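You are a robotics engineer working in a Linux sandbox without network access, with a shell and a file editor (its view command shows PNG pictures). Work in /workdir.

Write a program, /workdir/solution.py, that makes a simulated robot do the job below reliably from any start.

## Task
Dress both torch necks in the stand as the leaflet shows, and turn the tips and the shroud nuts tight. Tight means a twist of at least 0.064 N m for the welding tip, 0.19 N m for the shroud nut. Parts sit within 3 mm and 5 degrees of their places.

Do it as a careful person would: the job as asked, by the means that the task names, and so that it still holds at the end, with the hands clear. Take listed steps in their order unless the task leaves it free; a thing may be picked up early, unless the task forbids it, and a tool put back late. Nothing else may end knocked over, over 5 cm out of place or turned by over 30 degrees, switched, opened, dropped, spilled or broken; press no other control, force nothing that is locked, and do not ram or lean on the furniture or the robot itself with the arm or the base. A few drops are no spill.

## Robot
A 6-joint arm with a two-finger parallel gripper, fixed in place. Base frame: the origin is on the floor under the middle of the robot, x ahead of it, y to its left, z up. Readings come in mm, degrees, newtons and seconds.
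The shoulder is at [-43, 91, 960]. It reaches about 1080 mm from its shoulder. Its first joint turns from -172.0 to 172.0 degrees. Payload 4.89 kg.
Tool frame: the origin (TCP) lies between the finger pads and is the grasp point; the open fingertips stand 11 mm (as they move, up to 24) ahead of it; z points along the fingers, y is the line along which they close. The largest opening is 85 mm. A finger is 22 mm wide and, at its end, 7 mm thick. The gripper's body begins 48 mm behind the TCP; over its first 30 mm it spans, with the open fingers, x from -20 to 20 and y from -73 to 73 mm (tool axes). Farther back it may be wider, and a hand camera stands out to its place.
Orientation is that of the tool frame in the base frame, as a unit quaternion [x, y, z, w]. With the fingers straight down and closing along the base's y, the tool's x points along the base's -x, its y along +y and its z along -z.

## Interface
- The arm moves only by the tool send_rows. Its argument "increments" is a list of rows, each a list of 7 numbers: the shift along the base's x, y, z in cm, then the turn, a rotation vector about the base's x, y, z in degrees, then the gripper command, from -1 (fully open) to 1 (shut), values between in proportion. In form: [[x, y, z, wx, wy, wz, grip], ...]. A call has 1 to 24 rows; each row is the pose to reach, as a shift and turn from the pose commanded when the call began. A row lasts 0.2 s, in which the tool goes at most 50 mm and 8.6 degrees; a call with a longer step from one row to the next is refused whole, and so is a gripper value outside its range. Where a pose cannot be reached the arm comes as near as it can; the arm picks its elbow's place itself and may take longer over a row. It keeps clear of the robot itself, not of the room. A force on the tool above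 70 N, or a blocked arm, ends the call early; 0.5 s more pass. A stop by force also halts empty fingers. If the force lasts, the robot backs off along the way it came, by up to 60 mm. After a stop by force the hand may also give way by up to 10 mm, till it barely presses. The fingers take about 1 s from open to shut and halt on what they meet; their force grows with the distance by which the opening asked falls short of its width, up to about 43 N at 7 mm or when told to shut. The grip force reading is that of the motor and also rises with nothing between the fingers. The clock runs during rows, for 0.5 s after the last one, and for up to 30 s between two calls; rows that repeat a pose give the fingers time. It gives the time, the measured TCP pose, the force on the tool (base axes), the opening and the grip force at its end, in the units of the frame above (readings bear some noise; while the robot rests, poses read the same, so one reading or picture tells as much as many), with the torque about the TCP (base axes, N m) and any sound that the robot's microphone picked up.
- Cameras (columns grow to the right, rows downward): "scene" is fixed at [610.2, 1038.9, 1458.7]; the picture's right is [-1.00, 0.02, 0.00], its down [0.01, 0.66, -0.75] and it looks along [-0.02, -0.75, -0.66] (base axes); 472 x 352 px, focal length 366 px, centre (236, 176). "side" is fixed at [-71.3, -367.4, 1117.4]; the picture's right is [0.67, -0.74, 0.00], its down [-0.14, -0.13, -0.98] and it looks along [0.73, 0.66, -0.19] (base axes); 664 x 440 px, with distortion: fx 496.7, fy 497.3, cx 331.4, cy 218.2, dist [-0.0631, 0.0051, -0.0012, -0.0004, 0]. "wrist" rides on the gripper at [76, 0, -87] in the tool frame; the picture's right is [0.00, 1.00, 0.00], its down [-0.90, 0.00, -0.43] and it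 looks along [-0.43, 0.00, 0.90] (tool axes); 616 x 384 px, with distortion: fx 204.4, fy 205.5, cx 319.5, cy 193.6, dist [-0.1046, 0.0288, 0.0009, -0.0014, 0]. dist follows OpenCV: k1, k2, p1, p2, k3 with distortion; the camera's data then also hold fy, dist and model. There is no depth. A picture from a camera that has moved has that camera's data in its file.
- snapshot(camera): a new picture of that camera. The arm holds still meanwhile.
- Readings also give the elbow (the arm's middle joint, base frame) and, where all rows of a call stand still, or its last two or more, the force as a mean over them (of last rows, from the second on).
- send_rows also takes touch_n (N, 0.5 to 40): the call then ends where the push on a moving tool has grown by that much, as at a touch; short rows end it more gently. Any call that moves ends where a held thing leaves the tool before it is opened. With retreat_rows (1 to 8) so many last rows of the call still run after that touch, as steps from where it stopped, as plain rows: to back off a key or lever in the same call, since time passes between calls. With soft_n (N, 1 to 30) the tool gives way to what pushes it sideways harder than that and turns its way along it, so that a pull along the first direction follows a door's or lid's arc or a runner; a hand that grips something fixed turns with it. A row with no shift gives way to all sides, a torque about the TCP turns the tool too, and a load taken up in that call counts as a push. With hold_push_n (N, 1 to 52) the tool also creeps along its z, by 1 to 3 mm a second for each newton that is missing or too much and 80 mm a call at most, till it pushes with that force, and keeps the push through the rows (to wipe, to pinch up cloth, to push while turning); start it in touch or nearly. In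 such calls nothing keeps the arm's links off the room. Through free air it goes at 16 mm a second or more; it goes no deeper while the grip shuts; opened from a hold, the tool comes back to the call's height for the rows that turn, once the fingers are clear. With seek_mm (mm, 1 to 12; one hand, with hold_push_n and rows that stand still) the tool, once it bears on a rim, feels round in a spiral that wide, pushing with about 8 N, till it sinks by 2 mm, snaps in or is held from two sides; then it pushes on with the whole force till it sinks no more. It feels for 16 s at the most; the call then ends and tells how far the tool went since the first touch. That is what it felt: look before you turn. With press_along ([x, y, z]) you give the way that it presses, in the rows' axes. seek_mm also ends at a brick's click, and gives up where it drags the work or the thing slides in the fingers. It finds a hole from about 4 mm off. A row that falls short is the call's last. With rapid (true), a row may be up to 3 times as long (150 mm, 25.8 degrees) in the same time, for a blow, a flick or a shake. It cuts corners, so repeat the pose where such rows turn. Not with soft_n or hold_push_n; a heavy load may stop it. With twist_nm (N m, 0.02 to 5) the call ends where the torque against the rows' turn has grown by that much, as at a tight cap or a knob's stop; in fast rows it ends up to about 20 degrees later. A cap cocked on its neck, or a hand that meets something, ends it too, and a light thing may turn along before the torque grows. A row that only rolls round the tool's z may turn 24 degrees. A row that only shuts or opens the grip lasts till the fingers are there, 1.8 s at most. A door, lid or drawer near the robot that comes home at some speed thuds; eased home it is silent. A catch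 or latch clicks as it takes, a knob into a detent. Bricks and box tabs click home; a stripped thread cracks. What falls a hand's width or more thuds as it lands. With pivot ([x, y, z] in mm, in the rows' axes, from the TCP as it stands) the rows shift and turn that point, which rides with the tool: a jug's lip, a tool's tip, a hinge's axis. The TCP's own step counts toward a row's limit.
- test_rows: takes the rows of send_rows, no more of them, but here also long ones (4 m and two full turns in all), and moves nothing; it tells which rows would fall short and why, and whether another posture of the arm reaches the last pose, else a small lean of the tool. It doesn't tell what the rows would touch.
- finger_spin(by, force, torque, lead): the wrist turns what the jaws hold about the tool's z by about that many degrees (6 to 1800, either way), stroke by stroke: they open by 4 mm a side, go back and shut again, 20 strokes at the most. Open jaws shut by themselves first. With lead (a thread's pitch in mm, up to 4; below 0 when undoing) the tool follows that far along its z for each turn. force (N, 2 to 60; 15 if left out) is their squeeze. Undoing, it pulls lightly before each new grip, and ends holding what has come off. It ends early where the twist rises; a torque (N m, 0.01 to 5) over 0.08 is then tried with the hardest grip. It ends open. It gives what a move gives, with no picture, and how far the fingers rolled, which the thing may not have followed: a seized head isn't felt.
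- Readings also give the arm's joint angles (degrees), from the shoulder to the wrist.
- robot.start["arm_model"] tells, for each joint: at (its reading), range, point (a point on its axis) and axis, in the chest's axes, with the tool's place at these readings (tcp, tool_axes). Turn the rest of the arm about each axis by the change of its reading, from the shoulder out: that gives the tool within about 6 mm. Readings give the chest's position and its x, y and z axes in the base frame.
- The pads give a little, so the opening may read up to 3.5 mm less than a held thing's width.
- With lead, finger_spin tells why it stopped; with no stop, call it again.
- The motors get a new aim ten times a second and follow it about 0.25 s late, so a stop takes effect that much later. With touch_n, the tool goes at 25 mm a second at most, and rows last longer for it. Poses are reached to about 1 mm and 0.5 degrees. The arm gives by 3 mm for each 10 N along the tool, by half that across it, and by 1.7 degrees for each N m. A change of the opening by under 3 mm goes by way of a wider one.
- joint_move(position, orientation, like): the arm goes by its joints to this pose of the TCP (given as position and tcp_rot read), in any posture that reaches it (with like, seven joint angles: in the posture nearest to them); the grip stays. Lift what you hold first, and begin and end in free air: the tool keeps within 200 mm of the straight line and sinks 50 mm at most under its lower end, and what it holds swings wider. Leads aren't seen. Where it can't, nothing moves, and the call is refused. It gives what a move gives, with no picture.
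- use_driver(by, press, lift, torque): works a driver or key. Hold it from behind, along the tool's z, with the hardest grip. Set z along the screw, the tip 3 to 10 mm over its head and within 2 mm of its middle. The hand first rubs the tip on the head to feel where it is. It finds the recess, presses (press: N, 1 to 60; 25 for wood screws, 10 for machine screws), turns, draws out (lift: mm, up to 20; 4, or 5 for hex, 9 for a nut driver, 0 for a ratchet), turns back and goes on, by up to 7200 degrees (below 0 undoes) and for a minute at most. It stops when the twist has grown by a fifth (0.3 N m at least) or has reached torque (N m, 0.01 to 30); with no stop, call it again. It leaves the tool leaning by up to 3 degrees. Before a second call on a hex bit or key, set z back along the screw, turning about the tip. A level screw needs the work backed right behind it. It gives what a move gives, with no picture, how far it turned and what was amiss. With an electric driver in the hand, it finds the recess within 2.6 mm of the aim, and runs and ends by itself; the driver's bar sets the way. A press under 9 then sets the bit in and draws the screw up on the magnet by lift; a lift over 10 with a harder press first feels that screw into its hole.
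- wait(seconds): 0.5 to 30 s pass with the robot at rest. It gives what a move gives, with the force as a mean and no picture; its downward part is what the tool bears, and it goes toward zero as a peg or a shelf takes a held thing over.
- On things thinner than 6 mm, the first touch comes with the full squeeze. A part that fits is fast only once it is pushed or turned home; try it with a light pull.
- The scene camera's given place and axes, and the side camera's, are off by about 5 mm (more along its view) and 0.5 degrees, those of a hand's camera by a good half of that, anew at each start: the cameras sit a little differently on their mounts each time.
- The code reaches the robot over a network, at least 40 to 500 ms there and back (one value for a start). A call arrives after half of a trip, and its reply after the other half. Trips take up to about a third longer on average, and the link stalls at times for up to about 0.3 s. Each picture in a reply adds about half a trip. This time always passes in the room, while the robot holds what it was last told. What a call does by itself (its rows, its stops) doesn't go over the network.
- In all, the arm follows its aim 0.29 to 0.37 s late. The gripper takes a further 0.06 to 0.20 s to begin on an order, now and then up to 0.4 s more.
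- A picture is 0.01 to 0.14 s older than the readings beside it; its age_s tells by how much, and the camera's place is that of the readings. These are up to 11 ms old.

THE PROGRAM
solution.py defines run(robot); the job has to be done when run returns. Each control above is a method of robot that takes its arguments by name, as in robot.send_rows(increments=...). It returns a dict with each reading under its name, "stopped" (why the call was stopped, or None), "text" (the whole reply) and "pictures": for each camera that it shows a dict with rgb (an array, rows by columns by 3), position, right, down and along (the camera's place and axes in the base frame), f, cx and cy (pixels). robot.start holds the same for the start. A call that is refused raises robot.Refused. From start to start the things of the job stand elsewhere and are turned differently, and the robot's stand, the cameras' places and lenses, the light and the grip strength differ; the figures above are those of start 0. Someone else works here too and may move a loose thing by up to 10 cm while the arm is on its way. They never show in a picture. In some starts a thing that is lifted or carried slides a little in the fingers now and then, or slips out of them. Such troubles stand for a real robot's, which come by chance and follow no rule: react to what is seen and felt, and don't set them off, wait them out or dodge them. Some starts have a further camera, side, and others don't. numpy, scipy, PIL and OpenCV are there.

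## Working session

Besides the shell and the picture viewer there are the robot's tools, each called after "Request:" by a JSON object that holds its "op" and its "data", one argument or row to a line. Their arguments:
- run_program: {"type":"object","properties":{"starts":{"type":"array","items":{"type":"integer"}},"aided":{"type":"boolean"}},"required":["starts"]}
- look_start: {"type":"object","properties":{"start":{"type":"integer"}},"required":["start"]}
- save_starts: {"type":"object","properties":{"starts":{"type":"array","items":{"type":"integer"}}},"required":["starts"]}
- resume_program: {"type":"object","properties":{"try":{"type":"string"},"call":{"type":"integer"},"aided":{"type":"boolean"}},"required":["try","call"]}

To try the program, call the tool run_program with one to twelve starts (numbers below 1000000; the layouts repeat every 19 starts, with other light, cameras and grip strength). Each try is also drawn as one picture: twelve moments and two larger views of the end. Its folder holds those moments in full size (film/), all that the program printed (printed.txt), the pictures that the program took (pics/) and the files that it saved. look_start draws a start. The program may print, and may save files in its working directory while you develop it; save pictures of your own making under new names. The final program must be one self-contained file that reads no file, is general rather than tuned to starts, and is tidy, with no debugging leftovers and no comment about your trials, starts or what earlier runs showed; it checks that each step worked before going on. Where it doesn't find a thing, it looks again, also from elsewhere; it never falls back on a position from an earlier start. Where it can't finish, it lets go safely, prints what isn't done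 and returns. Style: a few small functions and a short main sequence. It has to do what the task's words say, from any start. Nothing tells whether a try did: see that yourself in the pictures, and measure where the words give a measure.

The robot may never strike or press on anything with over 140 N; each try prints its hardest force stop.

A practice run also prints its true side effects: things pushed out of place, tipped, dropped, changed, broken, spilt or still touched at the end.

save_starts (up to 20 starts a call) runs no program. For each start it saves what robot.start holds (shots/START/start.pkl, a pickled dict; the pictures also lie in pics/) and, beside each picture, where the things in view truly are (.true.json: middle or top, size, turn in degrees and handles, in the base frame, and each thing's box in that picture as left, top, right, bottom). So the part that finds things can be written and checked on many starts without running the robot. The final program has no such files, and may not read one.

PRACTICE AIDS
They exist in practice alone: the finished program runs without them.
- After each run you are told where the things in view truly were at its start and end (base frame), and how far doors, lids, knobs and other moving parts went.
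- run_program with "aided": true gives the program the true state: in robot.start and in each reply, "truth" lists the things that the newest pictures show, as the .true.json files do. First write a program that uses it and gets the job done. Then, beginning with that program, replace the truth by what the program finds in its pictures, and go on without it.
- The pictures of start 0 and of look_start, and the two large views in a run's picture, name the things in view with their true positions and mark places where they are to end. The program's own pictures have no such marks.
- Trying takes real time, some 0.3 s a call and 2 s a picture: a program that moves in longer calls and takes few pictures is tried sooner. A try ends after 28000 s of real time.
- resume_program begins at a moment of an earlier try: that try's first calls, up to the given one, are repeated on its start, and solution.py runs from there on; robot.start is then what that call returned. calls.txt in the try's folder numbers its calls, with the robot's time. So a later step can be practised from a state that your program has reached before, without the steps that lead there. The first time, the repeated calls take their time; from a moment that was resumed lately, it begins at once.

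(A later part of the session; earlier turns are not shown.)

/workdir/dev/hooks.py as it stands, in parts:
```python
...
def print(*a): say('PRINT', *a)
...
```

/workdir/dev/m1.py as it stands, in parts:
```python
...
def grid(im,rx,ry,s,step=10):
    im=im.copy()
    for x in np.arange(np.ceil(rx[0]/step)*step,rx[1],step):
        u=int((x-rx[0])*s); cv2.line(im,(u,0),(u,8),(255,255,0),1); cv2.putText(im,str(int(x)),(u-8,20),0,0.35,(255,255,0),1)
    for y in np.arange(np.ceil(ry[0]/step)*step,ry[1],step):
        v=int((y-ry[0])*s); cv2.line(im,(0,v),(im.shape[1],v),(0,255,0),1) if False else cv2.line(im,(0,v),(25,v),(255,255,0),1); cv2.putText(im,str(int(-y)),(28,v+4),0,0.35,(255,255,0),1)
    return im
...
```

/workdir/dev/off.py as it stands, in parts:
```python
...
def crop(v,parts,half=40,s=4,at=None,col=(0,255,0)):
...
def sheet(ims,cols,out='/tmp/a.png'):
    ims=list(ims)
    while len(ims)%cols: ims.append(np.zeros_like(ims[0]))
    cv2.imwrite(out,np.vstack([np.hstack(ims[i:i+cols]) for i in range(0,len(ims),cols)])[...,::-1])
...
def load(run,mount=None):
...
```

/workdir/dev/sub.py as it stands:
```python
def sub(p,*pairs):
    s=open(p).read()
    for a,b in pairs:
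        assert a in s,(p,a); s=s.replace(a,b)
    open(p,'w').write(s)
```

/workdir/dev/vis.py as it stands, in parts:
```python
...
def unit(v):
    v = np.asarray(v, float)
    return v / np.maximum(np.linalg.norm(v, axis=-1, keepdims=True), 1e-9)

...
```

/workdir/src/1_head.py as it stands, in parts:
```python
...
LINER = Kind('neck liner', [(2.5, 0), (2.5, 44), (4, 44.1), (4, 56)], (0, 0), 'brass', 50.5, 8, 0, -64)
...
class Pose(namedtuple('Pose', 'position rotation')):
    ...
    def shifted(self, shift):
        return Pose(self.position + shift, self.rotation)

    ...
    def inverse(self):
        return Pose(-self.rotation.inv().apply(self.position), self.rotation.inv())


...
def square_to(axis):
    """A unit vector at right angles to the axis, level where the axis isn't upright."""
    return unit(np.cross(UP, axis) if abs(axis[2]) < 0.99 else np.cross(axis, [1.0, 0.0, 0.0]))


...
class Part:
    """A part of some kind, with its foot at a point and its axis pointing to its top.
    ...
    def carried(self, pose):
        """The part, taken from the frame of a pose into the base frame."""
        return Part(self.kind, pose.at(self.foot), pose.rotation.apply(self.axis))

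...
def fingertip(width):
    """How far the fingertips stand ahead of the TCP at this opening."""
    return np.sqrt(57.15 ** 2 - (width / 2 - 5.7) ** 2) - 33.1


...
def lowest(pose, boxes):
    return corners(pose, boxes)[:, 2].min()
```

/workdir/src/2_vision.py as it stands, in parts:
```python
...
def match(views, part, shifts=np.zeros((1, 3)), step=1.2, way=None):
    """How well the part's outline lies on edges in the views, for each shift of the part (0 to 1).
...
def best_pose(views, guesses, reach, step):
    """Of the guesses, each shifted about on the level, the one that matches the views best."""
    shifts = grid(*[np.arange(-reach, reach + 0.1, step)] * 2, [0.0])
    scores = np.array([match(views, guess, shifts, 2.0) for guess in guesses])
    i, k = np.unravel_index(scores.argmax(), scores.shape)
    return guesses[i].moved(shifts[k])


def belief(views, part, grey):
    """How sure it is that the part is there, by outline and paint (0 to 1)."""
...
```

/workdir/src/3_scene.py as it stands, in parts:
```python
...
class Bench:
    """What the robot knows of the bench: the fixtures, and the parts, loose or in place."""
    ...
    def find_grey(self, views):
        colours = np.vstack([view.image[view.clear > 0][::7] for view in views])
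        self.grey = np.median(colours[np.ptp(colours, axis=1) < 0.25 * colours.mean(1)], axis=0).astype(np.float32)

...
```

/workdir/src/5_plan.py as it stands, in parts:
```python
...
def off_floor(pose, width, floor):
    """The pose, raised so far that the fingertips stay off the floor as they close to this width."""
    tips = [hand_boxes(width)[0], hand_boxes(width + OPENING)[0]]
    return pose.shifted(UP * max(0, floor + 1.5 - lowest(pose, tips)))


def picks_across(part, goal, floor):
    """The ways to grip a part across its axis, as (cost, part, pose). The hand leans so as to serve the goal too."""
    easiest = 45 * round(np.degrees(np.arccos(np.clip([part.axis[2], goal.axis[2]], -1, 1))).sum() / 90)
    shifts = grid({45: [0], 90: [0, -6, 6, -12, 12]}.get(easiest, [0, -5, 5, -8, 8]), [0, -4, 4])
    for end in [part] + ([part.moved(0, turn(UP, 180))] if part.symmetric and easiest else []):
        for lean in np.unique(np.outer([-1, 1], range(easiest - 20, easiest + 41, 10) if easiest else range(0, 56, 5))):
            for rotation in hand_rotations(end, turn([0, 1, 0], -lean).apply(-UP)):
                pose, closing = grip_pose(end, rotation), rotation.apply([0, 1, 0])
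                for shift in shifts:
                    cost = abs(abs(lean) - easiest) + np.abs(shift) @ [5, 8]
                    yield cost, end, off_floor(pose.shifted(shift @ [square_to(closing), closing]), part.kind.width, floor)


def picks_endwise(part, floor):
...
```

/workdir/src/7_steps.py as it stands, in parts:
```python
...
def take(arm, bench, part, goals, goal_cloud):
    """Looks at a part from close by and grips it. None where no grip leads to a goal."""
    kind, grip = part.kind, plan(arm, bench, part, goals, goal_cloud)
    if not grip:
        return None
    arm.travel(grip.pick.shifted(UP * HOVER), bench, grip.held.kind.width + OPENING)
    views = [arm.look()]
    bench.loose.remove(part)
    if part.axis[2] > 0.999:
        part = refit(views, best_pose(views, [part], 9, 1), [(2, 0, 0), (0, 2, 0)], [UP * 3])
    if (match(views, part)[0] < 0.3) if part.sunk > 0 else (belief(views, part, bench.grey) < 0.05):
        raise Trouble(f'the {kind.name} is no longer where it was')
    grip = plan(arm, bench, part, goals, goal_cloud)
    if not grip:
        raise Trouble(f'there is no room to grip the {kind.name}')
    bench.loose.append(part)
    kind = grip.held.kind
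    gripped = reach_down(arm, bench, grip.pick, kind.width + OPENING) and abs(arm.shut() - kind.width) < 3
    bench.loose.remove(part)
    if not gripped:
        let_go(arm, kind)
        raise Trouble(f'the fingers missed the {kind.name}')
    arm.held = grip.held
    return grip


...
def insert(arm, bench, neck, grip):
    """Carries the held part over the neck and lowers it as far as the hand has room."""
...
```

```bash
cd /workdir; cat src/2_vision.py; cat dev/off.py; cat dev/sub.py
```

```text
# ---------------------------------------------------------------- seeing

class View:
    """A picture of the hand camera. `mount` corrects the camera's given place and axes."""

    def __init__(self, picture, pose, width, mount):
        self.image = cv2.GaussianBlur(picture['rgb'].astype(np.float32), (0, 0), 0.6)
        self.given_eye = np.array(picture['position'], float)
        self.given_axes = Rot.from_matrix([picture['right'], picture['down'], picture['along']]).as_matrix()
        self.focal = np.array([picture['f'], picture.get('fy', picture['f'])])
        self.centre = np.array([picture['cx'], picture['cy']])
        self.lens = np.array(picture.get('dist', np.zeros(5)), float)
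        self.pose, self.paints = pose, {}
        self.remount(mount)
        self.frame = np.pad(np.ones(np.subtract(self.image.shape[:2], 6), np.float32), 3)
        self.clear = self.frame.copy()
        for points in corners(pose, hand_boxes(width)[:5]).reshape(-1, 8, 3):
            self.cover(points)

    def cover(self, points):
        """Leaves out of account what a thing with these points hides."""
        cv2.fillConvexPoly(self.clear, cv2.convexHull(np.round(self.project(points)).astype(np.int32)), 0)

    def remount(self, mount):
        self.mount = mount
        self.eye = self.given_eye + mount[:3] @ self.given_axes
        self.axes = Rot.from_rotvec(mount[3:], degrees=True).as_matrix() @ self.given_axes
        return self

    def project(self, points):
        q = (points - self.eye) @ self.axes.T
        depth = np.maximum(q[..., 2], 1e-3)
        x, y = np.clip(q[..., 0] / depth, -3, 3), np.clip(q[..., 1] / depth, -3, 3)
        k1, k2, p1, p2, k3 = self.lens
        r2 = x * x + y * y
        gain = 1 + r2 * (k1 + r2 * (k2 + r2 * k3))
        return self.centre + self.focal * np.stack([x * gain + 2 * p1 * x * y + p2 * (r2 + 2 * x * x),
                                                    y * gain + p1 * (r2 + 2 * y * y) + 2 * p2 * x * y], -1)

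    def normals(self, points, directions):
        """Where an outline shows in the picture, and its normals there."""
        uv = self.project(points)
        along = unit(self.project(points + 0.1 * directions) - uv)
        return uv, np.stack([-along[..., 1], along[..., 0]], -1)

    def shows(self, points):
        return sample(self.clear, self.project(points))

    def likeness(self, paint, grey, uv):
        if paint not in self.paints:
            self.paints[paint] = painted(self.image / grey, paint).astype(np.float32)
        return sample(self.paints[paint], uv)


def leave_out(views, surfaces):
    """The views, without what the things with these surfaces hide."""
    for view in views:
        for surface in surfaces:
            if (surface - view.eye).dot(view.axes[2]).min() > 10:
                view.cover(surface)
    return views


def sample(image, uv):
    flat = np.asarray(uv, np.float32).reshape(-1, 2)
    rows = np.pad(flat, ((0, -len(flat) % 1024), (0, 0))).reshape(-1, 1024, 2)
    values = cv2.remap(image, rows, None, cv2.INTER_LINEAR, borderMode=cv2.BORDER_REPLICATE)
    return values.reshape(-1, *image.shape[2:])[:len(flat)].reshape((*uv.shape[:-1], *image.shape[2:]))


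def ramp(value, low, high):
    return np.clip((value - low) / (high - low), 0, 1)


def painted(image, paint):
    """How much each pixel, given as a multiple of the bench's grey, looks like a paint (0 to 1)."""
    r, g, b = np.moveaxis(image, -1, 0)
    light = (r + g + b) / 3
    chroma = np.ptp(image, axis=-1) / (light + 0.15)
    plain = ramp(chroma, 0.45, 0.25)
    if paint == 'bench':
        return ramp(chroma, 0.16, 0.08) * ramp(np.abs(light - 0.97), 0.3, 0.2)
    if paint == 'paper':
        return plain * ramp(light, 1.0, 1.5)
    if paint == 'steel':
        return plain * ramp(light, 0.6, 0.8) * ramp(light / cv2.GaussianBlur(light, (0, 0), 3), 1.03, 1.15)
    if paint in ('white', 'black'):
        light /= np.clip(cv2.medianBlur(np.clip(light * 100, 0, 255).astype(np.uint8), 41), 65, 140) / np.float32(100)
        return plain * (ramp(light, 1.05, 1.3) if paint == 'white' else ramp(light, 0.65, 0.4))
    hue = np.degrees(np.arctan2(np.sqrt(3) * (g - b), 2 * r - g - b))
    wanted, spread = {'red': (2, 10), 'copper': (22, 10), 'brass': (42, 10), 'blue': (-145, 25)}[paint]
    return ramp(chroma, 0.2, 0.6) * np.exp(-0.5 * ((hue - wanted) / spread) ** 2)


def contrast(view, uv, direction):
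    return np.linalg.norm(sample(view.image, uv + 0.7 * direction) - sample(view.image, uv - 0.7 * direction), axis=-1)


def match(views, part, shifts=np.zeros((1, 3)), step=1.2, way=None):
    """How well the part's outline lies on edges in the views, for each shift of the part (0 to 1).

    Given a `way`, only those edges count that would show a shift in that direction.
    """
    total, weight = 0, 0
    for view in views:
        uv, normal = view.normals(*part.outline(view.eye, step))
        middle = view.project(part.middle)
        uv = uv + (view.project(part.middle + shifts) - middle)[:, None]
        across, along = contrast(view, uv, normal), contrast(view, uv, normal[:, ::-1] * [1, -1])
        telling = np.ones(1) if way is None else (normal @ (view.project(part.middle + way) - middle)) ** 2
        shown = sample(view.clear, uv) * telling / telling.mean()
        total += (shown * np.maximum(across - along, 0) / (across + 12)).mean(1)
        weight += shown.mean(1)
    return total / np.maximum(weight, 0.6)


def nearest_edges(view, uv, normal, reach):
    """Moves outline points along their normals onto the edges within reach (px), and weighs them."""
    s = np.arange(-reach - 0.75, reach + 0.76, 0.25)
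    colour = sample(view.image, uv[:, None] + s[:, None] * normal[:, None])
    slope, s = np.linalg.norm(colour[:, 4:] - colour[:, :-4], axis=-1), s[3:-3]
    before, here, after = slope[:, :-2], slope[:, 1:-1], slope[:, 2:]
    merit = here * (here >= before) * (here > after) * np.exp(-0.5 * (s / (0.6 * reach)) ** 2)
    best = np.arange(len(uv)), merit.argmax(1)
    between = 0.5 * (before - after)[best] / np.minimum((before - 2 * here + after)[best], -1e-6)
    offset = s[best[1]] + 0.25 * np.clip(between, -0.5, 0.5)
    return uv + offset[:, None] * normal, (merit[best] > 0) * here[best] / (here[best] + 10) * sample(view.clear, uv)


def pixel_shift(view, uv, normal, reach):
    """The shift in the picture, within reach (px), that lays an outline best on edges."""
    shifts = grid(*[np.arange(-reach, reach + 0.1, 0.75)] * 2)
    strength = contrast(view, uv + shifts[:, None], normal)
    return shifts[(strength / (strength + 20)).mean(1).argmax()]


def fit(views, parts, freedom, slack=0):
    """Lays the parts' outlines on the edges in the views and returns the parts so moved.

    Each row of `freedom` is one way in which things may be off, at its likely size: a shift and
    a turn for each part, then for the camera's mount. `slack` (px) widens the first search.
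    """
    mount = views[0].mount

    def posed(x):
        *twists, remount = (x @ freedom).reshape(-1, 6)
        for view in views:
            view.remount(mount + remount)
        return [(t[:3], Rot.from_rotvec(t[3:], degrees=True)) for t in twists]

    def misfit(x):
        moves, errors = posed(x), [0.5 * x]
        for view, i, points, normal, edges, weight in sightings:
            uv = view.project(moves[i][1].apply(points) + parts[i].middle + moves[i][0])
            errors.append(((uv - edges) * normal).sum(1) * weight)
        return np.concatenate(errors)

    def robust(z):
        rho = np.array([np.log1p(z), 1 / (1 + z), -1 / (1 + z) ** 2])
        rho[:, :len(x)] = np.array([z, 1 + 0 * z, 0 * z])[:, :len(x)]
        return rho

    x = np.zeros(len(freedom))
    for reach in (2.5, 2, 1.5, 1.2):
        sightings = []
        for i, (shift, rotation) in enumerate(posed(x)):
            part = parts[i].moved(shift, rotation)
            for view in views:
                points, directions = part.outline(view.eye)
                uv, normal = view.normals(points, directions)
                uv = uv + (pixel_shift(view, uv, normal, slack) if slack else 0)
                sightings.append((view, i, rotation.inv().apply(points - part.middle), normal,
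                                  *nearest_edges(view, uv, normal, reach)))
        x, slack = least_squares(misfit, x, loss=robust, f_scale=0.3, max_nfev=15).x, 0
    return [part.moved(*move) for part, move in zip(parts, posed(x))]


def refit(views, part, shifts, turns, slack=0):
    """The part as the views show it, where it may be off by these shifts and turns."""
    rows = [np.r_[shift, np.zeros(9)] for shift in shifts] + [np.r_[0, 0, 0, angle, np.zeros(6)] for angle in turns]
    return fit(views, [part], np.array(rows), slack)[0]


def best_views(views, point, count):
    """The views that show a point from nearest by."""
    showing = [view for view in views if view.shows(point + 12 * np.vstack([np.eye(3), -np.eye(3)])).mean() > 0.6]
    return sorted(showing, key=lambda view: np.linalg.norm(view.eye - point))[:count]


def best_pose(views, guesses, reach, step):
    """Of the guesses, each shifted about on the level, the one that matches the views best."""
    shifts = grid(*[np.arange(-reach, reach + 0.1, step)] * 2, [0.0])
    scores = np.array([match(views, guess, shifts, 2.0) for guess in guesses])
    i, k = np.unravel_index(scores.argmax(), scores.shape)
    return guesses[i].moved(shifts[k])


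def belief(views, part, grey):
    """How sure it is that the part is there, by outline and paint (0 to 1)."""
    piece, paint = part.coloured, 0
    surface = piece.surface() - piece.middle
    for view in views:
        inside = view.likeness(part.kind.paint, grey, view.project(piece.middle + 0.85 * surface))
        around = view.likeness(part.kind.paint, grey, view.project(piece.middle + unit(surface) * (piece.radius + piece.length)))
        paint += (inside.mean() - around.mean()) / len(views)
    plenty = 0.2 if part.kind.paint in ('white', 'steel', 'brass') else 0.35 if part.kind is TIP else 0.5
    return match(views, part)[0] * ramp(paint, 0.0, plenty)


def paint_map(views, cells, height, paint, grey):
    """How much the cells of a map, raised to a height, look like a paint, in the mean of the views."""
    points = np.dstack([cells, np.broadcast_to(height, cells.shape[:2])])
    total, weight = 0, 1e-6
    for view in views:
        uv = view.project(points)
        near = sample(view.clear, uv) / np.linalg.norm(points - view.eye, axis=-1) ** 2 * 300 ** 2
        total, weight = total + near * view.likeness(paint, grey, uv), weight + near
    return (total / weight).astype(np.float32)


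def cells_round(centre, reach):
    steps = np.arange(-reach, reach + 1, CELL)
    return grid(steps, steps).reshape(len(steps), len(steps), 2) + centre[:2]


def spots(likeness, radius):
    """Stands out where the map has a blob of about this radius, but not along lines and edges."""
    sigma = radius / CELL
    xx, yy, xy = (gaussian_filter(likeness, sigma, order) for order in ((2, 0), (0, 2), (1, 1)))
    return np.maximum(-(xx + yy) - np.hypot(xx - yy, 2 * xy), 0) * sigma ** 2


def peaks(score, cells, count):
    """The places of the map's highest peaks, best first, and their values."""
    tops = (score == maximum_filter(score, 7)) & (score > 0)
    order = np.argsort(-score[tops])[:count]
    return cells[tops][order], score[tops][order]


def best_patch(likeness, cells, pattern, angles):
    """The place and heading at which a pattern, a function of (along, across), fits the map best."""
    offsets, results = cells_round(np.zeros(2), 240), []
    for angle in angles:
        kernel = pattern(offsets @ heading(angle)[:2], offsets @ heading(angle + 90)[:2]).astype(np.float32)
        score = cv2.filter2D(likeness, -1, kernel / np.maximum(kernel, 0).sum(), borderType=cv2.BORDER_CONSTANT)
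        results.append((score.max(), cells.reshape(-1, 2)[score.argmax()], angle))
    return max(results, key=lambda result: result[0])


"offline harness"
import glob,json,sys,os,numpy as np,cv2
src=''.join(open(f).read() for f in sorted(glob.glob('/workdir/src/[1-9]_*.py')))
exec(compile(src,'src','exec'))
np.set_printoptions(suppress=True,linewidth=170,precision=2)
CAM=np.array([[0,1,0],[-0.9,0,-0.43],[-0.43,0,0.9]]); CAM=Rot.from_matrix(CAM).as_matrix()
def lv(path,width=85,mount=np.zeros(6)):
    path=path.replace('.png',''); c=json.load(open(path+'.json')); c['rgb']=cv2.imread(path+'.png')[...,::-1].copy()
    A=np.array([c['right'],c['down'],c['along']]); R=Rot.from_matrix(A.T@CAM); p=np.array(c['position'])-R.apply([76,0,-87])
    v=View(c,Pose(p,R),width,np.array(mount,float)); v.p,v.R,v.raw,v.name=p,R,c['rgb'],os.path.basename(path); return v
def crop(v,parts,half=40,s=4,at=None,col=(0,255,0)):
    c=np.round(v.project(parts[0].middle if at is None else at)).astype(int)
    M=np.array([[s,0,-(c[0]-half)*s],[0,s,-(c[1]-half)*s]],float)
    im=cv2.warpAffine(v.raw,M,(2*half*s,2*half*s),flags=cv2.INTER_CUBIC)
    for p in parts:
        for uv in v.project(p.outline(v.eye,2.0)[0]):
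            cv2.circle(im,tuple(np.round((uv*s+M[:,2])*4).astype(int).tolist()),2,col,-1,cv2.LINE_AA,2)
    cv2.putText(im,v.name[:3],(3,14),0,0.5,(255,255,0),1)
    return im
def sheet(ims,cols,out='/tmp/a.png'):
    ims=list(ims)
    while len(ims)%cols: ims.append(np.zeros_like(ims[0]))
    cv2.imwrite(out,np.vstack([np.hstack(ims[i:i+cols]) for i in range(0,len(ims),cols)])[...,::-1])
import pickle
K={k.name:k for k in STEPS}
def load(run,mount=None):
    f=open(f'/workdir/runs/{run}/views.pk','rb'); D=[]
    while True:
        try: D.append(pickle.load(f))
        except Exception: break
    V=[]
    for i,d in enumerate(D):
        c=dict(d['pic']); c['rgb']=cv2.imdecode(np.frombuffer(c['rgb'],np.uint8),1)[...,::-1].copy()
        v=View(c,Pose(d['p'],Rot.from_quat(d['q'])),d['w'],D[-1]['mount'] if mount is None else mount); v.raw,v.name,v.d=c['rgb'],'%03d'%i,d; v.tag='/'.join(d['tag'][:-1]); V.append(v)
    return V

def mk(d):
    c=dict(d['pic']); c['rgb']=cv2.imdecode(np.frombuffer(c['rgb'],np.uint8),1)[...,::-1].copy()
    v=View(c,Pose(d['p'],Rot.from_quat(d['q'])),d['w'],d['mount']); v.raw,v.name,v.d=c['rgb'],d.get('run','')[-2:],d; return v
def tru(d,name,near):
    T=[t for t in d['truth'] or [] if t['name']==name]
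    return min(T,key=lambda t:np.linalg.norm(near-t['centre'])) if T else None
def sub(p,*pairs):
    s=open(p).read()
    for a,b in pairs:
        assert a in s,(p,a); s=s.replace(a,b)
    open(p,'w').write(s)
```

```bash
cd /workdir; cat > dev/t40.py <<'E'
from off import *
V=load('031_start190')
b=Bench(); b.find_grey(V[:7])
ims=[]
for t,mid,ax in ((267.6,[817.3,160.2,743.2],[.9,-.43,.02]),(375.1,[819.2,167,743.9],[.93,-.36,.08]),(469.9,[818.8,166.3,743.5],[.91,-.41,.07]),(566.7,[818.9,166.4,743.2],[.92,-.4,.05])):
    v=min(V,key=lambda v:abs(v.d['t']-t)); p=Part(LINER,np.array(mid)-28*unit(ax),ax)
    print(t,match([v],p),belief([v],p,b.grey),belief([v],best_pose([v],[p],3,1),b.grey))
    ims+= [crop(v,[p],50,4),crop(v,[],50,4,at=p.middle)]
sheet(ims,4)
E
cd dev; OMP_NUM_THREADS=1 python t40.py
```

```text
267.6 [0.64] 0.3509644538327984 0.3509644538327984
375.1 [0.62] 0.0 0.0
469.9 [0.66] 0.010941907841810317 0.010941907841810317
566.7 [0.65] 0.0 0.0
```

View /tmp/a.png

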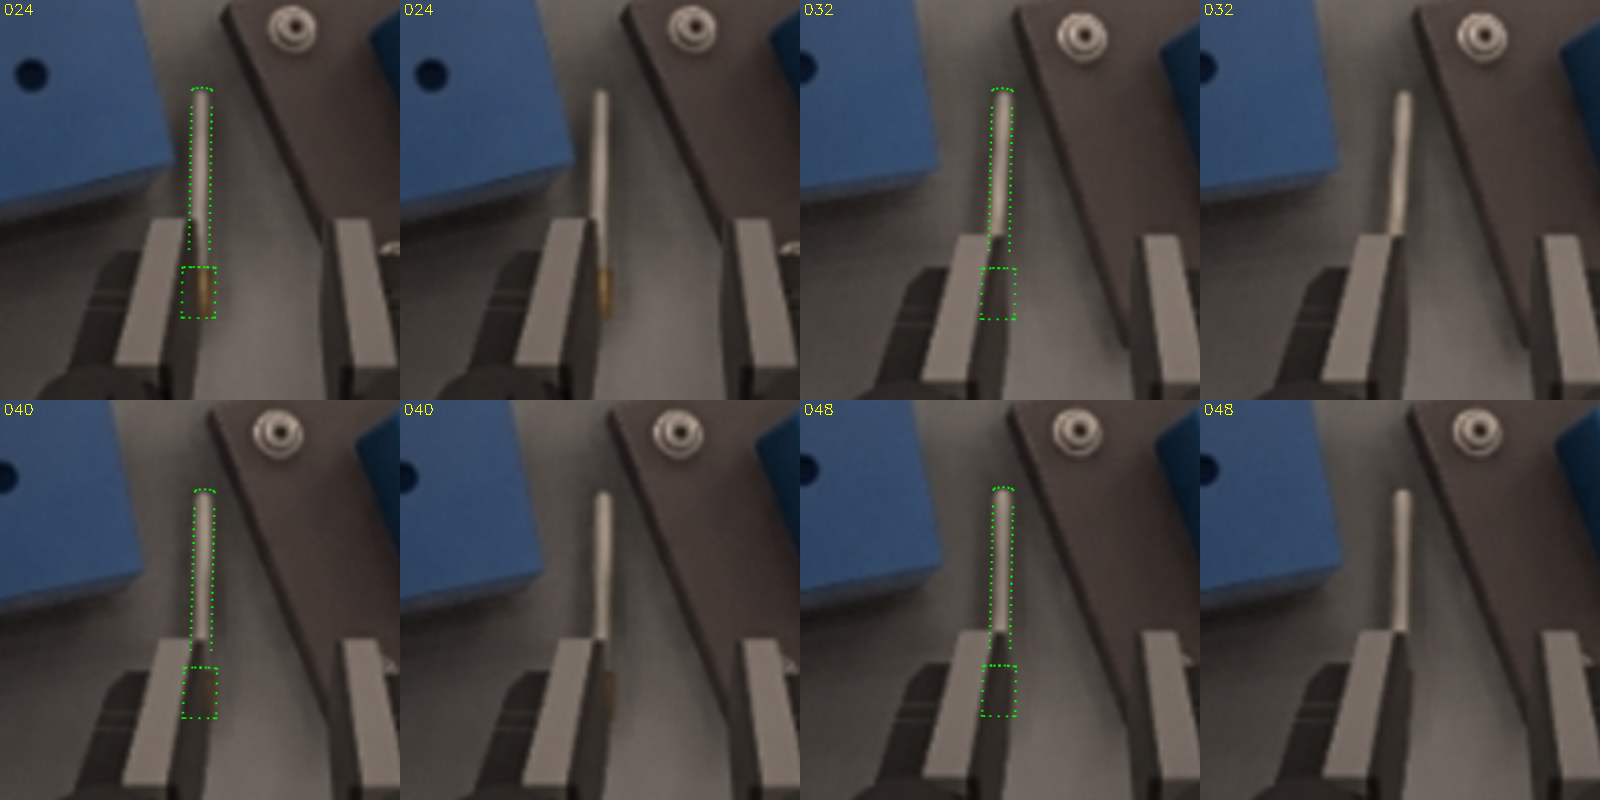

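```bash
cd /workdir; python - <<'E'
import sys; sys.path.insert(0,'dev')
from sub import sub
sub('src/5_plan.py',
("floor + 1.5 - lowest(pose, tips)))\n", '''floor + 1.2 - lowest(pose, tips)))


def bite(pose, part):
    """How far the pads reach past the part's axis."""
    held = part.carried(pose.inverse())
    sides = (grid([-11, 11], [0], [-14, fingertip(part.kind.width)]) - held.foot) @ np.cross(held.axis, [0, 1, 0])
    return min(sides.max(), -sides.min())
'''),
("""                for shift in shifts:
                    cost = abs(abs(lean) - easiest) + np.abs(shift) @ [5, 8]
                    yield cost, end, off_floor(pose.shifted(shift @ [square_to(closing), closing]), part.kind.width, floor)
""","""                for shift in shifts:
                    pick = off_floor(pose.shifted(shift @ [square_to(closing), closing]), part.kind.width, floor)
                    if bite(pick, end) > 0.3 * part.radius:
                        yield abs(abs(lean) - easiest) + np.abs(shift) @ [5, 8] + 600 * abs(closing[2]) / part.radius, end, pick
"""))
sub('src/7_steps.py',("if part.sunk > 0 else (belief","if part.sunk > 0 or kind is LINER else (belief"))
E
cat dev/t29.py; cat dev/t37.py; for s in 194 196 204; do echo == $s; grep -v "search\|on neck\| plan axis" runs/031_start$s/log.txt | tail -45 | cut -c1-170; done
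```

```text
"offline plan for stuck cases: t29.py RUN"
exec(open('/workdir/dev/off.py').read())
import re,time
def setup(run):
    s=int(run.split('start')[1])
    class R: start=pickle.load(open(f'/workdir/shots/{s%19}/start.pkl','rb'))
    arm=Arm(R); L=open(f'/workdir/runs/{run}/log.txt').read(); b=Bench(); f=lambda s:np.array(s.replace(',',' ').split(),float)
    m=re.search(r'necks True \[(.*?)\] \[(.*?)\]',L); b.necks=[Part(NECK,f(m[1])),Part(NECK,f(m[2]))]; b.height=b.necks[0].foot[2]-136
    a=[f(x) for x in re.findall(r'array\(\[(.*?)\]\)',re.search('survey.*',L)[0])]; b.holder=(a[0],unit(a[1])); b.leaflet=(a[2],unit(a[3]))
    m=list(re.finditer(r'([\d.]+)  plan NONE (.*?) \[(.*?)\] ax \[(.*?)\]',L[:L.index('no room')]))[-1]; t0=float(m[1]); k=K[m[2]]; ax=unit(f(m[4])); p=Part(k,f(m[3])-ax*k.outer[-1][1]/2,ax)
    fh=open(f'/workdir/runs/{run}/views.pk','rb'); T=[]
    while True:
        d=pickle.load(fh)
        if d['t']>t0: break
        T=d['truth'] if len(d['truth'])>=len(T)-3 else T
    b.loose=[p]
    for t in T:
        if t['name'] in K and np.linalg.norm(p.middle-t['centre'])>6:
            q=Part(K[t['name']],np.array(t['centre'])-UP*K[t['name']].outer[-1][1]/2)
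            (b.placed if q.middle[2]>830 else b.loose).append(q)
    return arm,b,p
def goals_for(arm,b,part):
    place=b.open_place(part); goals=b.resting(part.kind,place,fallen=part.axis[2]<0.7)
    if part.axis[2]<0.7:
        goals += [goal.moved(0, turn(UP, 180)) for goal in goals if part.symmetric]
        goals = [goal for goal in goals if goal.axis[:2] @ unit(arm.base[:2] - place) > 0.5]
    return goals
if __name__=='__main__':
  for run in sys.argv[1:]:
    arm,b,p=setup(run); n=b.necks[0]; print(run,'base',arm.base,p.kind.name,p.middle,[(q.kind.name,q.middle.round().tolist()) for q in b.loose+b.placed if 0<np.linalg.norm((q.middle-p.middle)[:2])<110])
    cloud=b.obstacles([p])
    for goal in (Part(p.kind,n.at(p.kind.seat)),goals_for(arm,b,p)[0]):
        t=time.time(); fl=max(p.bottom,b.height); picks=[*picks_across(p,goal,fl),*(picks_endwise(p,fl) if goal.axis[2]<0.7 else [])]; st=np.zeros(4,int); best=99
        for c,q,pose in picks:
            boxes=hand_boxes(q.kind.width+OPENING); h=hand_overlap(cloud,pose,boxes,1); r=all(arm_balls(pose.shifted(UP*x),arm.base) is not None for x in (0,70))
            st+=[1,h<=0,r,h<=0 and r and arm.overlap(pose,cloud,b.height,boxes,1)<=0]
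            if r: best=min(best,h)
        g=plan(arm,b,p,[goal] if goal.middle[2]>800 else goals_for(arm,b,p),b.obstacles(b.stack(n)+[p])); print('   PLAN',g and (g.held.axis.round(2),g.held.kind.width),end='')
        print('   all, hand free, reachable, all ok',st,'least overlap %.1f'%best,'%.0fs'%(time.time()-t))
"offline plans for all normal layouts"
exec(open('/workdir/dev/off.py').read())
import re,time
RUN={}
for d in sorted(glob.glob('/workdir/runs/02[5-8]_start*')):
    if 'survey: missing []' in open(d+'/log.txt').read(): RUN[int(d.split('start')[1])%19]=d
def layout(s):
    class R: start=pickle.load(open(f'/workdir/shots/{s}/start.pkl','rb'))
    arm=Arm(R); L=open(RUN[s]+'/log.txt').read(); b=Bench(); f=lambda s:np.array(s.replace(',',' ').split(),float)
    m=re.search(r'necks True \[(.*?)\] \[(.*?)\]',L); b.necks=[Part(NECK,f(m[1])),Part(NECK,f(m[2]))]; b.height=b.necks[0].foot[2]-136
    a=[f(x) for x in re.findall(r'array\(\[(.*?)\]\)',re.search('survey.*',L)[0])]; b.holder=(a[0],unit(a[1])); b.leaflet=(a[2],unit(a[3]))
    b.loose=b.in_holder(LINER)+b.in_holder(TIP)
    fh=open(RUN[s]+'/views.pk','rb'); T=[t for _ in range(7) for t in pickle.load(fh)['truth']]
    for t in T:
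        if t['name'] in K and K[t['name']] not in (LINER,TIP):
            b.add(Part(K[t['name']],np.array(t['centre'])-UP*K[t['name']].outer[-1][1]/2))
    return arm,b
if __name__=='__main__':
  for s in map(int,sys.argv[1:]):
    arm,b=layout(s); out=[]; t=time.time()
    for k in STEPS:
        for n in b.necks:
            goal=Part(k,n.at(k.seat)); parts=sorted((p for p in b.loose if p.kind is k),key=lambda p:np.linalg.norm(p.middle-goal.middle))
            for p in parts:
                g=plan(arm,b,p,[goal],b.obstacles(b.stack(n)))
                if g: break
                out.append(f'NONE {k.name} {p.middle.round()}')
            if g:
                lean=np.degrees(np.arcsin(abs(g.held.axis[0])))
                cl=[(np.linalg.norm(c[:,None]-arm_balls(q,arm.base)[:,:3],axis=-1)-arm_balls(q,arm.base)[:,3]).min() for q,c in ((g.pick,b.obstacles([p])),(g.put,b.obstacles()))]
                if lean>1 or min(cl)<25: out.append(f'{k.name} {p.middle[:2].round()} {joints(g.pick,arm.base).round()} lean {lean:.0f} clear {cl[0]:.0f} {cl[1]:.0f}')
                arm.pose=g.put
            b.loose.remove(p); b.placed.append(Part(k,n.at(k.seat-(k.thread.depth if k.thread else 0))))
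    print(s,'%.0fs'%(time.time()-t),b.necks[0].foot[:2].round(),b.necks[1].foot[:2].round(),*out,sep='\n     ' if out else ' ',flush=True)
== 194
 105.7 necks True [719.65 459.54 876.03] [719.69 339.42 876.03] 120.12 mount [-1.15 -1.   -2.29 -0.33  0.06 -0.06]
 131.9 holder (array([818.67, 168.48, 740.03]), array([0.31, 0.95, 0.  ])) (array([818.67, 170.48, 740.03]), array([-0.29, -0.96,  0.  ])) [0.57, 0.61, 0.45, 0.44] TRUE d
 131.9 survey: missing [] holder (array([818.67, 170.48, 740.03]), array([-0.29, -0.96,  0.  ])) leaflet (array([899.67, 384.48, 740.03]), array([ 0., -1.,  0.]))
 131.9 ## neck liner real 210
 159.0   match 0.61 neck liner [838.7 233.9 771.9] ax [0. 0. 1.] TRUE d=[-0.3 -1.1 -0.1] tilt 0
 190.1   held [0. 0. 0.] TRUE d=[-0.  -1.3 -0.4] tilt 0
 193.7   entered [0. 0.] F [-0.16  0.08  0.1 ]
 199.2   lowered [719.8 459.3 900.7] F [-0.2  0.7  0.1]
 221.7 ## neck liner real 318
 236.0   match 0.67 neck liner [825.2 191.6 771.9] ax [0. 0. 1.] TRUE d=[-0.8 -0.4 -0.1] tilt 0
 255.9 DEV DROP neck liner [769.12 279.47 836.06]
 257.8 PRINT Trying again: dev drop.
 321.9   belief 0.45 neck liner [792.9 243.7 769.2] ax [ 0.01 -0.    1.  ] TRUE d=[-1.1 -0.3  1.2] tilt 0
 321.9 add True neck liner [792.9 243.7 769.2] ax [ 0.01 -0.    1.  ] TRUE d=[-1.1 -0.3  1.2] tilt 0
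 338.7   belief 0.40 neck liner [792.9 243.9 769.2] ax [ 0.01 -0.    1.  ] TRUE d=[-1.1 -0.1  1.2] tilt 0
 355.8    REPLY insert/travel stopped in row 6: the held thing left the tool; the commanded pose is now the measured one
 359.8 PRINT Trying again: the neck liner slipped.
 420.9   belief 0.54 neck liner [809.  319.9 743.2] ax [0.9  0.43 0.08] TRUE d=[-1.  -0.1  0.2] tilt 88
 420.9 add True neck liner [809.  319.9 743.2] ax [0.9  0.43 0.08] TRUE d=[-1.  -0.1  0.2] tilt 88
 420.9  plan NONE neck liner [809.  319.9 743.2] ax [0.9  0.43 0.08]
 439.4   belief 0.57 neck liner [809.  319.9 743.2] ax [0.9  0.43 0.08] TRUE d=[-1.  -0.1  0.2] tilt 88
 456.4    REPLY lay_out/travel heard: thud|stopped in row 6: the held thing left the tool; the commanded pose is now the measured one
 460.0 PRINT Trying again: the neck liner slipped.
 531.3   belief 0.54 neck liner [478.5 336.8 744.1] ax [-0.18  0.98 -0.01] TRUE d=[-0.5 -1.2  1.1] tilt 88
 531.3 add True neck liner [478.5 336.8 744.1] ax [-0.18  0.98 -0.01] TRUE d=[-0.5 -1.2  1.1] tilt 88
 549.9   belief 0.00 neck liner [478.5 336.8 744.1] ax [-0.18  0.98 -0.01] TRUE d=[-0.5 -1.2  1.1] tilt 88
 549.9 PRINT Trying again: the neck liner is no longer where it was.
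 615.0   belief 0.57 neck liner [479.  337.1 742.9] ax [-0.22  0.97  0.07] TRUE d=[ 0.  -0.9 -0.1] tilt 88
 615.0 add True neck liner [479.  337.1 742.9] ax [-0.22  0.97  0.07] TRUE d=[ 0.  -0.9 -0.1] tilt 88
 631.9   belief 0.00 neck liner [479.  337.1 742.9] ax [-0.22  0.97  0.07] TRUE d=[ 0.  -0.9 -0.1] tilt 88
 631.9 PRINT Trying again: the neck liner is no longer where it was.
 701.6   belief 0.56 neck liner [479.  337.  742.8] ax [-0.22  0.97  0.06] TRUE d=[ 0.  -1.  -0.2] tilt 88
 701.6 add True neck liner [479.  337.  742.8] ax [-0.22  0.97  0.06] TRUE d=[ 0.  -1.  -0.2] tilt 88
 718.3   belief 0.00 neck liner [479.  337.  742.8] ax [-0.22  0.97  0.06] TRUE d=[ 0.  -1.  -0.2] tilt 88
 718.3 PRINT Trying again: the neck liner is no longer where it was.
 781.7   belief 0.56 neck liner [479.  337.2 743. ] ax [-0.22  0.97  0.06] TRUE d=[ 0.  -0.8  0. ] tilt 88
 781.7 add True neck liner [479.  337.2 743. ] ax [-0.22  0.97  0.06] TRUE d=[ 0.  -0.8  0. ] tilt 88
 797.3   belief 0.00 neck liner [479.  337.2 743. ] ax [-0.22  0.97  0.06] TRUE d=[ 0.  -0.8  0. ] tilt 88
 797.3 PRINT Trying again: the neck liner is no longer where it was.
 865.2   belief 0.56 neck liner [479.1 337.  742.6] ax [-0.22  0.97  0.06] TRUE d=[ 0.1 -1.  -0.4] tilt 88
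 865.2 add True neck liner [479.1 337.  742.6] ax [-0.22  0.97  0.06] TRUE d=[ 0.1 -1.  -0.4] tilt 88
 881.3   belief 0.00 neck liner [479.1 337.  742.6] ax [-0.22  0.97  0.06] TRUE d=[ 0.1 -1.  -0.4] tilt 88
 881.3 PRINT Trying again: the neck liner is no longer where it was.
 881.3 PRINT Giving up: the neck liner could not be fitted. Not fitted: neck liner, insulator ring, insulator ring, gas diffuser, gas diffuser, welding tip, welding tip, 
 883.1 END real 1267
== 196
 922.3   lowered [720.5 190.2 882.6] F [-0.7  0.6  0.5]
 927.5 ## welding tip real 1314
 936.4   match 0.46 welding tip [805.   37.5 801.6] ax [0. 0. 1.] TRUE d=[-0.  -1.5 -0.4] tilt 0
 961.9   held [0. 0. 0.] TRUE d=[ 0.6 -0.4 -0.1] tilt 0
 965.9   entered [0. 0.] F [ 0.54 -3.04  1.29]
 965.9   lowered [720.6 309.5 911.8] F [ 0.54 -3.04  1.29]
 965.9    spin fingers rolled: 900.0|strokes: 7 [719.8, 310.0, 909.5]
1032.5    spin fingers rolled: 544.0|strokes: 6|stopped: the twist at the wrist rose  [720.1, 309.9, 906.0]
1087.5    tighten True 5 [0.0, 0.07, 0.08, 0.12, 0.23] w 11.9
1091.4 ## welding tip real 1459
1099.7   match 0.46 welding tip [799.1  -6.2 801.6] ax [0. 0. 1.] TRUE d=[ 1.1 -0.2 -0.4] tilt 0
1113.8 DEV DROP welding tip [771.41  84.1  839.78]
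1115.6 PRINT Trying again: dev drop.
1179.9   belief 0.42 welding tip [807.4  44.6 794.6] ax [0.88 0.47 0.01] TRUE d=[ 0.4 -0.4  0.6] tilt 90
1179.9 add True welding tip [807.4  44.6 794.6] ax [0.88 0.47 0.01] TRUE d=[ 0.4 -0.4  0.6] tilt 90
1192.8   belief 0.41 welding tip [807.4  44.6 794.6] ax [0.88 0.47 0.01] TRUE d=[ 0.4 -0.4  0.6] tilt 90
1200.3    REPLY take stopped in row 2: the held thing left the tool; the commanded pose is now the measured one
1206.4 PRINT Trying again: the fingers missed the welding tip.
1268.5   belief 0.43 welding tip [801.9  46.8 795.2] ax [0.83 0.56 0.03] TRUE d=[ 0.9 -0.2  1.2] tilt 90
1268.5 add True welding tip [801.9  46.8 795.2] ax [0.83 0.56 0.03] TRUE d=[ 0.9 -0.2  1.2] tilt 90
1285.5   belief 0.27 welding tip [801.9  46.8 795.2] ax [0.83 0.56 0.03] TRUE d=[ 0.9 -0.2  1.2] tilt 90
1298.8 PRINT Trying again: the fingers missed the welding tip.
1360.8   belief 0.42 welding tip [806.   40.2 795.1] ax [ 0.87  0.5  -0.03] TRUE d=[1.  0.2 1.1] tilt 94
1360.8 add True welding tip [806.   40.2 795.1] ax [ 0.87  0.5  -0.03] TRUE d=[1.  0.2 1.1] tilt 94
1378.0   belief 0.32 welding tip [806.   40.2 795.1] ax [ 0.87  0.5  -0.03] TRUE d=[1.  0.2 1.1] tilt 94
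1391.5 PRINT Trying again: the fingers missed the welding tip.
1453.1   belief 0.42 welding tip [810.1  30.  794.8] ax [0.91 0.42 0.01] TRUE d=[ 1.1 -0.   0.8] tilt 90
1453.1 add True welding tip [810.1  30.  794.8] ax [0.91 0.42 0.01] TRUE d=[ 1.1 -0.   0.8] tilt 90
1467.8   belief 0.32 welding tip [810.1  30.  794.8] ax [0.91 0.42 0.01] TRUE d=[ 1.1 -0.   0.8] tilt 90
1481.2 PRINT Trying again: the fingers missed the welding tip.
1545.5   belief 0.42 welding tip [814.   21.9 795. ] ax [0.94 0.34 0.03] TRUE d=[ 1.  -0.1  1. ] tilt 90
1545.5 add True welding tip [814.   21.9 795. ] ax [0.94 0.34 0.03] TRUE d=[ 1.  -0.1  1. ] tilt 90
1562.0   belief 0.37 welding tip [814.   21.9 795. ] ax [0.94 0.34 0.03] TRUE d=[ 1.  -0.1  1. ] tilt 90
1576.6 PRINT Trying again: the fingers missed the welding tip.
1642.8   belief 0.42 welding tip [810.3  24.8 795. ] ax [0.95 0.3  0.01] TRUE d=[ 0.3 -0.2  1. ] tilt 90
1642.8 add True welding tip [810.3  24.8 795. ] ax [0.95 0.3  0.01] TRUE d=[ 0.3 -0.2  1. ] tilt 90
1661.5   belief 0.34 welding tip [810.3  24.8 795. ] ax [0.95 0.3  0.01] TRUE d=[ 0.3 -0.2  1. ] tilt 90
1668.6    REPLY take stopped in row 2: the held thing left the tool; the commanded pose is now the measured one
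1674.4 PRINT Trying again: the fingers missed the welding tip.
1740.7   belief 0.38 welding tip [803.3  13.  794.8] ax [ 0.88 -0.48  0.02] TRUE d=[ 0.3 -0.   0.8] tilt 90
1740.7 add True welding tip [803.3  13.  794.8] ax [ 0.88 -0.48  0.02] TRUE d=[ 0.3 -0.   0.8] tilt 90
1758.4   belief 0.25 welding tip [803.3  13.  794.8] ax [ 0.88 -0.48  0.02] TRUE d=[ 0.3 -0.   0.8] tilt 90
1772.0 PRINT Trying again: the fingers missed the welding tip.
1772.0 PRINT Giving up: the welding tip could not be fitted. Not fitted: welding tip, spatter guard, spatter guard, gas shroud, gas shroud, shroud nut, shroud nut.
1773.4 END real 2314
== 204
1115.7 PRINT Trying again: dev drop.
1181.4   belief 0.34 welding tip [779.8 209.7 746.8] ax [0.7  0.71 0.05] TRUE d=[ 0.8 -0.3  0.8] tilt 90
1181.4 add True welding tip [779.8 209.7 746.8] ax [0.7  0.71 0.05] TRUE d=[ 0.8 -0.3  0.8] tilt 90
1181.4  plan NONE welding tip [779.8 209.7 746.8] ax [0.7  0.71 0.05]
1181.4  plan NONE welding tip [779.8 209.7 746.8] ax [0.7  0.71 0.05]
1201.5   belief 0.52 gas shroud [733.7 238.2 776.7] ax [0. 0. 1.] TRUE d=[-0.3  0.2  0.7] tilt 0
1249.3   belief 0.51 gas shroud [610.7 248.8 777.2] ax [0. 0. 1.] TRUE d=[ 0.7 -0.2  1.2] tilt 0
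1249.3 add True gas shroud [610.7 248.8 777.2] ax [0. 0. 1.] TRUE d=[ 0.7 -0.2  1.2] tilt 0
1249.3  plan NONE welding tip [779.8 209.7 746.8] ax [0.7  0.71 0.05]
1263.0   belief 0.35 welding tip [779.8 209.7 746.8] ax [0.7  0.71 0.05] TRUE d=[ 0.8 -0.3  0.8] tilt 90
1276.3 PRINT Trying again: the fingers missed the welding tip.
1345.7   belief 0.34 welding tip [778.8 211.3 746.6] ax [0.71 0.71 0.04] TRUE d=[ 0.8 -0.7  0.6] tilt 90
1345.7 add True welding tip [778.8 211.3 746.6] ax [0.71 0.71 0.04] TRUE d=[ 0.8 -0.7  0.6] tilt 90
1345.7  plan NONE welding tip [778.8 211.3 746.6] ax [0.71 0.71 0.04]
1361.9   belief 0.31 welding tip [778.8 211.3 746.6] ax [0.71 0.71 0.04] TRUE d=[ 0.8 -0.7  0.6] tilt 90
1368.9    REPLY lay_out/take stopped in row 2: the held thing left the tool; the commanded pose is now the measured one
1374.8 PRINT Trying again: the fingers missed the welding tip.
1435.8   belief 0.34 welding tip [782.5 207.6 746.4] ax [0.71 0.7  0.04] TRUE d=[ 0.5 -0.4  0.4] tilt 90
1435.8 add True welding tip [782.5 207.6 746.4] ax [0.71 0.7  0.04] TRUE d=[ 0.5 -0.4  0.4] tilt 90
1435.8  plan NONE welding tip [782.5 207.6 746.4] ax [0.71 0.7  0.04]
1452.6   belief 0.29 welding tip [782.5 207.6 746.4] ax [0.71 0.7  0.04] TRUE d=[ 0.5 -0.4  0.4] tilt 90
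1459.5    REPLY lay_out/take stopped in row 2: the held thing left the tool; the commanded pose is now the measured one
1465.3 PRINT Trying again: the fingers missed the welding tip.
1526.0   belief 0.34 welding tip [787.  203.6 746.7] ax [0.73 0.68 0.04] TRUE d=[ 0.  -0.4  0.7] tilt 90
1526.0 add True welding tip [787.  203.6 746.7] ax [0.73 0.68 0.04] TRUE d=[ 0.  -0.4  0.7] tilt 90
1526.0  plan NONE welding tip [787.  203.6 746.7] ax [0.73 0.68 0.04]
1545.4   belief 0.28 welding tip [787.  203.6 746.7] ax [0.73 0.68 0.04] TRUE d=[ 0.  -0.4  0.7] tilt 90
1561.7 PRINT Trying again: the fingers missed the welding tip.
1622.8   belief 0.34 welding tip [789.2 203.2 746.8] ax [0.56 0.83 0.08] TRUE d=[ 0.2 -0.8  0.8] tilt 90
1622.8 add True welding tip [789.2 203.2 746.8] ax [0.56 0.83 0.08] TRUE d=[ 0.2 -0.8  0.8] tilt 90
1622.8  plan NONE welding tip [789.2 203.2 746.8] ax [0.56 0.83 0.08]
1642.1   belief 0.28 welding tip [789.2 203.2 746.8] ax [0.56 0.83 0.08] TRUE d=[ 0.2 -0.8  0.8] tilt 90
1658.9 PRINT Trying again: the fingers missed the welding tip.
1718.3   belief 0.35 welding tip [790.3 202.9 747.1] ax [0.54 0.84 0.08] TRUE d=[ 0.3 -0.1  1.1] tilt 90
1718.3 add True welding tip [790.3 202.9 747.1] ax [0.54 0.84 0.08] TRUE d=[ 0.3 -0.1  1.1] tilt 90
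1718.3  plan NONE welding tip [790.3 202.9 747.1] ax [0.54 0.84 0.08]
1736.7   belief 0.29 welding tip [790.3 202.9 747.1] ax [0.54 0.84 0.08] TRUE d=[ 0.3 -0.1  1.1] tilt 90
1752.6 PRINT Trying again: the fingers missed the welding tip.
1810.7   belief 0.34 welding tip [791.2 203.8 746.4] ax [0.49 0.87 0.04] TRUE d=[ 0.2 -0.2  0.4] tilt 90
1810.7 add True welding tip [791.2 203.8 746.4] ax [0.49 0.87 0.04] TRUE d=[ 0.2 -0.2  0.4] tilt 90
1810.7  plan NONE welding tip [791.2 203.8 746.4] ax [0.49 0.87 0.04]
1829.3   belief 0.27 welding tip [791.2 203.8 746.4] ax [0.49 0.87 0.04] TRUE d=[ 0.2 -0.2  0.4] tilt 90
1846.2 PRINT Trying again: the fingers missed the welding tip.
1846.2 PRINT Giving up: the welding tip could not be fitted. Not fitted: welding tip, spatter guard, spatter guard, gas shroud, gas shroud, shroud nut, shroud nut.
1847.8 END real 2486
```

```bash
cd /workdir; sed -i 's/if bite(pick, end) > 0.3 \* part.radius:/if bite(pick, end) > min(0.4 * part.radius, 2.5):/' src/5_plan.py; awk '$1>338 && $1<361' runs/031_start194/moves.txt | cut -c1-220; echo; awk '$1>439 && $1<461' runs/031_start194/moves.txt | cut -c1-220; grep -n "plan axis" runs/031_start194/log.txt | head -10; cat dev/sum.sh; ls runs/031_start194; head -5 runs/031_start194/calls.txt
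```

```text
338.7 take/look wait 0 {'seconds': 0.5} [] [793.7, 244.2, 870.8] F [0.02, 0.28, -0.18] M [0.01, 0.04, 0.0] w 19.8 j6 -156.7 
345.9 take joint_move 0 {} [793.2 243.9 871.2] [793.6, 244.3, 870.9] F [1.0, -0.6, -0.4] M [0.03, 0.02, 0.0] w 19.8 j6 -156.7 
349.1 take send_rows 12 {'touch_n': 6} [] [793.8, 243.4, 813.4] F [0.7, 0.2, -0.4] M [-0.01, 0.01, -0.01] w 19.8 j6 -156.7 
350.1 take joint_move 0 {} [793.2 243.9 811.2] [793.3, 244.6, 811.3] F [-0.1, 0.3, 0.7] M [0.0, 0.02, 0.01] w 19.8 j6 -156.6 
351.9 take send_rows 2 {} [] [793.3, 244.5, 811.3] F [0.24, -0.13, 0.19] M [0.02, 0.04, 0.02] w 7.6 j6 -156.6 
353.8 insert/travel send_rows 3 {} [] [791.0, 244.4, 834.6] F [-0.4, -0.1, 0.7] M [0.03, 0.02, 0.02] w 7.6 j6 -156.6 
355.8 insert/travel send_rows 6 {} [] [761.8, 289.2, 852.1] F [-0.1, -0.6, -0.4] M [-0.04, 0.03, -0.01] w 7.6 j6 -152.9 
358.2 insert/travel send_rows 6 {} [] [748.3, 305.9, 929.1] F [-0.2, -0.2, 0.2] M [-0.02, 0.02, 0.01] w 0.1 j6 -151.4 stopped in row 6: the held thing left the tool; the commanded pose is now the measured one
359.8 insert/travel send_rows 2 {} [] [748.4, 305.8, 929.1] F [-0.05, -0.19, -0.03] M [0.04, 0.03, -0.01] w 20.0 j6 -151.4 

439.4 take/look wait 0 {'seconds': 0.5} [] [828.3, 329.2, 826.1] F [-0.1, 0.03, -0.11] M [0.03, 0.01, 0.0] w 20.3 j6 -12.0 
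441.8 lay_out/take joint_move 0 {} [828.3 329.2 826.4] [828.3, 329.2, 826.1] F [-0.3, 0.2, -0.5] M [-0.02, -0.04, -0.01] w 20.3 j6 -12.0 
444.9 lay_out/take send_rows 12 {'touch_n': 6} [] [828.2, 330.2, 768.6] F [0.2, -0.2, 0.2] M [-0.02, 0.02, -0.03] w 20.3 j6 -11.9 
446.0 lay_out/take joint_move 0 {} [828.3 329.2 766.4] [828.9, 329.2, 766.6] F [-0.6, -0.6, 0.3] M [0.0, 0.0, 0.01] w 20.3 j6 -12.0 
447.8 lay_out/take send_rows 2 {} [] [827.8, 329.0, 766.6] F [-0.17, -0.1, 0.16] M [0.02, 0.0, 0.01] w 7.4 j6 -12.0 
450.4 lay_out/travel send_rows 4 {} [] [829.0, 329.3, 798.3] F [-0.1, 0.0, 0.5] M [0.01, -0.02, 0.01] w 7.4 j6 -12.0 
452.4 lay_out/travel send_rows 6 {} [] [802.7, 331.1, 887.5] F [0.2, 0.2, -0.2] M [-0.02, 0.0, -0.03] w 7.4 j6 -0.5 
454.4 lay_out/travel send_rows 6 {} [] [767.5, 334.7, 918.5] F [0.3, -0.2, 0.1] M [-0.01, -0.01, 0.02] w 7.4 j6 15.2 
456.4 lay_out/travel send_rows 6 {} [] [720.6, 337.5, 915.3] F [-0.9, 0.0, -0.1] M [-0.02, 0.02, 0.0] w 7.4 j6 36.8 
458.3 lay_out/travel send_rows 6 {} [] [684.5, 338.7, 914.4] F [0.0, -0.3, -0.5] M [0.03, 0.0, 0.03] w 0.0 j6 53.6 heard: thud|stopped in row 6: the held thing left the tool; the commanded pose is now the measured one
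460.0 lay_out/travel send_rows 2 {} [] [684.9, 338.4, 914.4] F [0.06, 0.04, -0.01] M [0.01, -0.03, -0.01] w 19.9 j6 53.5 
5: 131.9  plan axis [ 0.  0. -1.] w 8 roll -127 -115
7: 159.0  plan axis [ 0.  0. -1.] w 8 roll -127 -130
13: 221.7  plan axis [ 0.  0. -1.] w 8 roll 146 148
15: 236.0  plan axis [ 0.  0. -1.] w 8 roll 146 148
22: 321.9  plan axis [ 0.  0. -1.] w 8 roll 157 118
24: 338.7  plan axis [ 0. -0. -1.] w 8 roll 157 148
32: 420.9  plan axis [-1. -0.  0.] w 8 roll 12 140
34: 439.4  plan axis [-1. -0.  0.] w 8 roll 12 -111
41: 531.3  plan axis [-0.71  0.   -0.71] w 8 roll 55 126
48: 615.0  plan axis [-0.71  0.   -0.71] w 8 roll 60 126
#!/bin/bash
# sum.sh RUN : one line per trouble
for d in /workdir/runs/$1_start*; do echo "== $(basename $d)"; grep -hE "PRINT|END|EXC|heard|Error|Refused|left the|DEV|hook" $d/log.txt | grep -v "dev drop" | sed 's/PRINT Trying again: //' | cut -c1-${2:-110} | uniq -f1 | head -${3:-16}; done
calls.txt
film.png
log.txt
moves.txt
printed.txt
solution.py
views.pk
1 5.0 s send_rows
2 7.7 s send_rows
3 8.9 s wait
4 9.1 s snapshot
5 13.0 s send_rows
```

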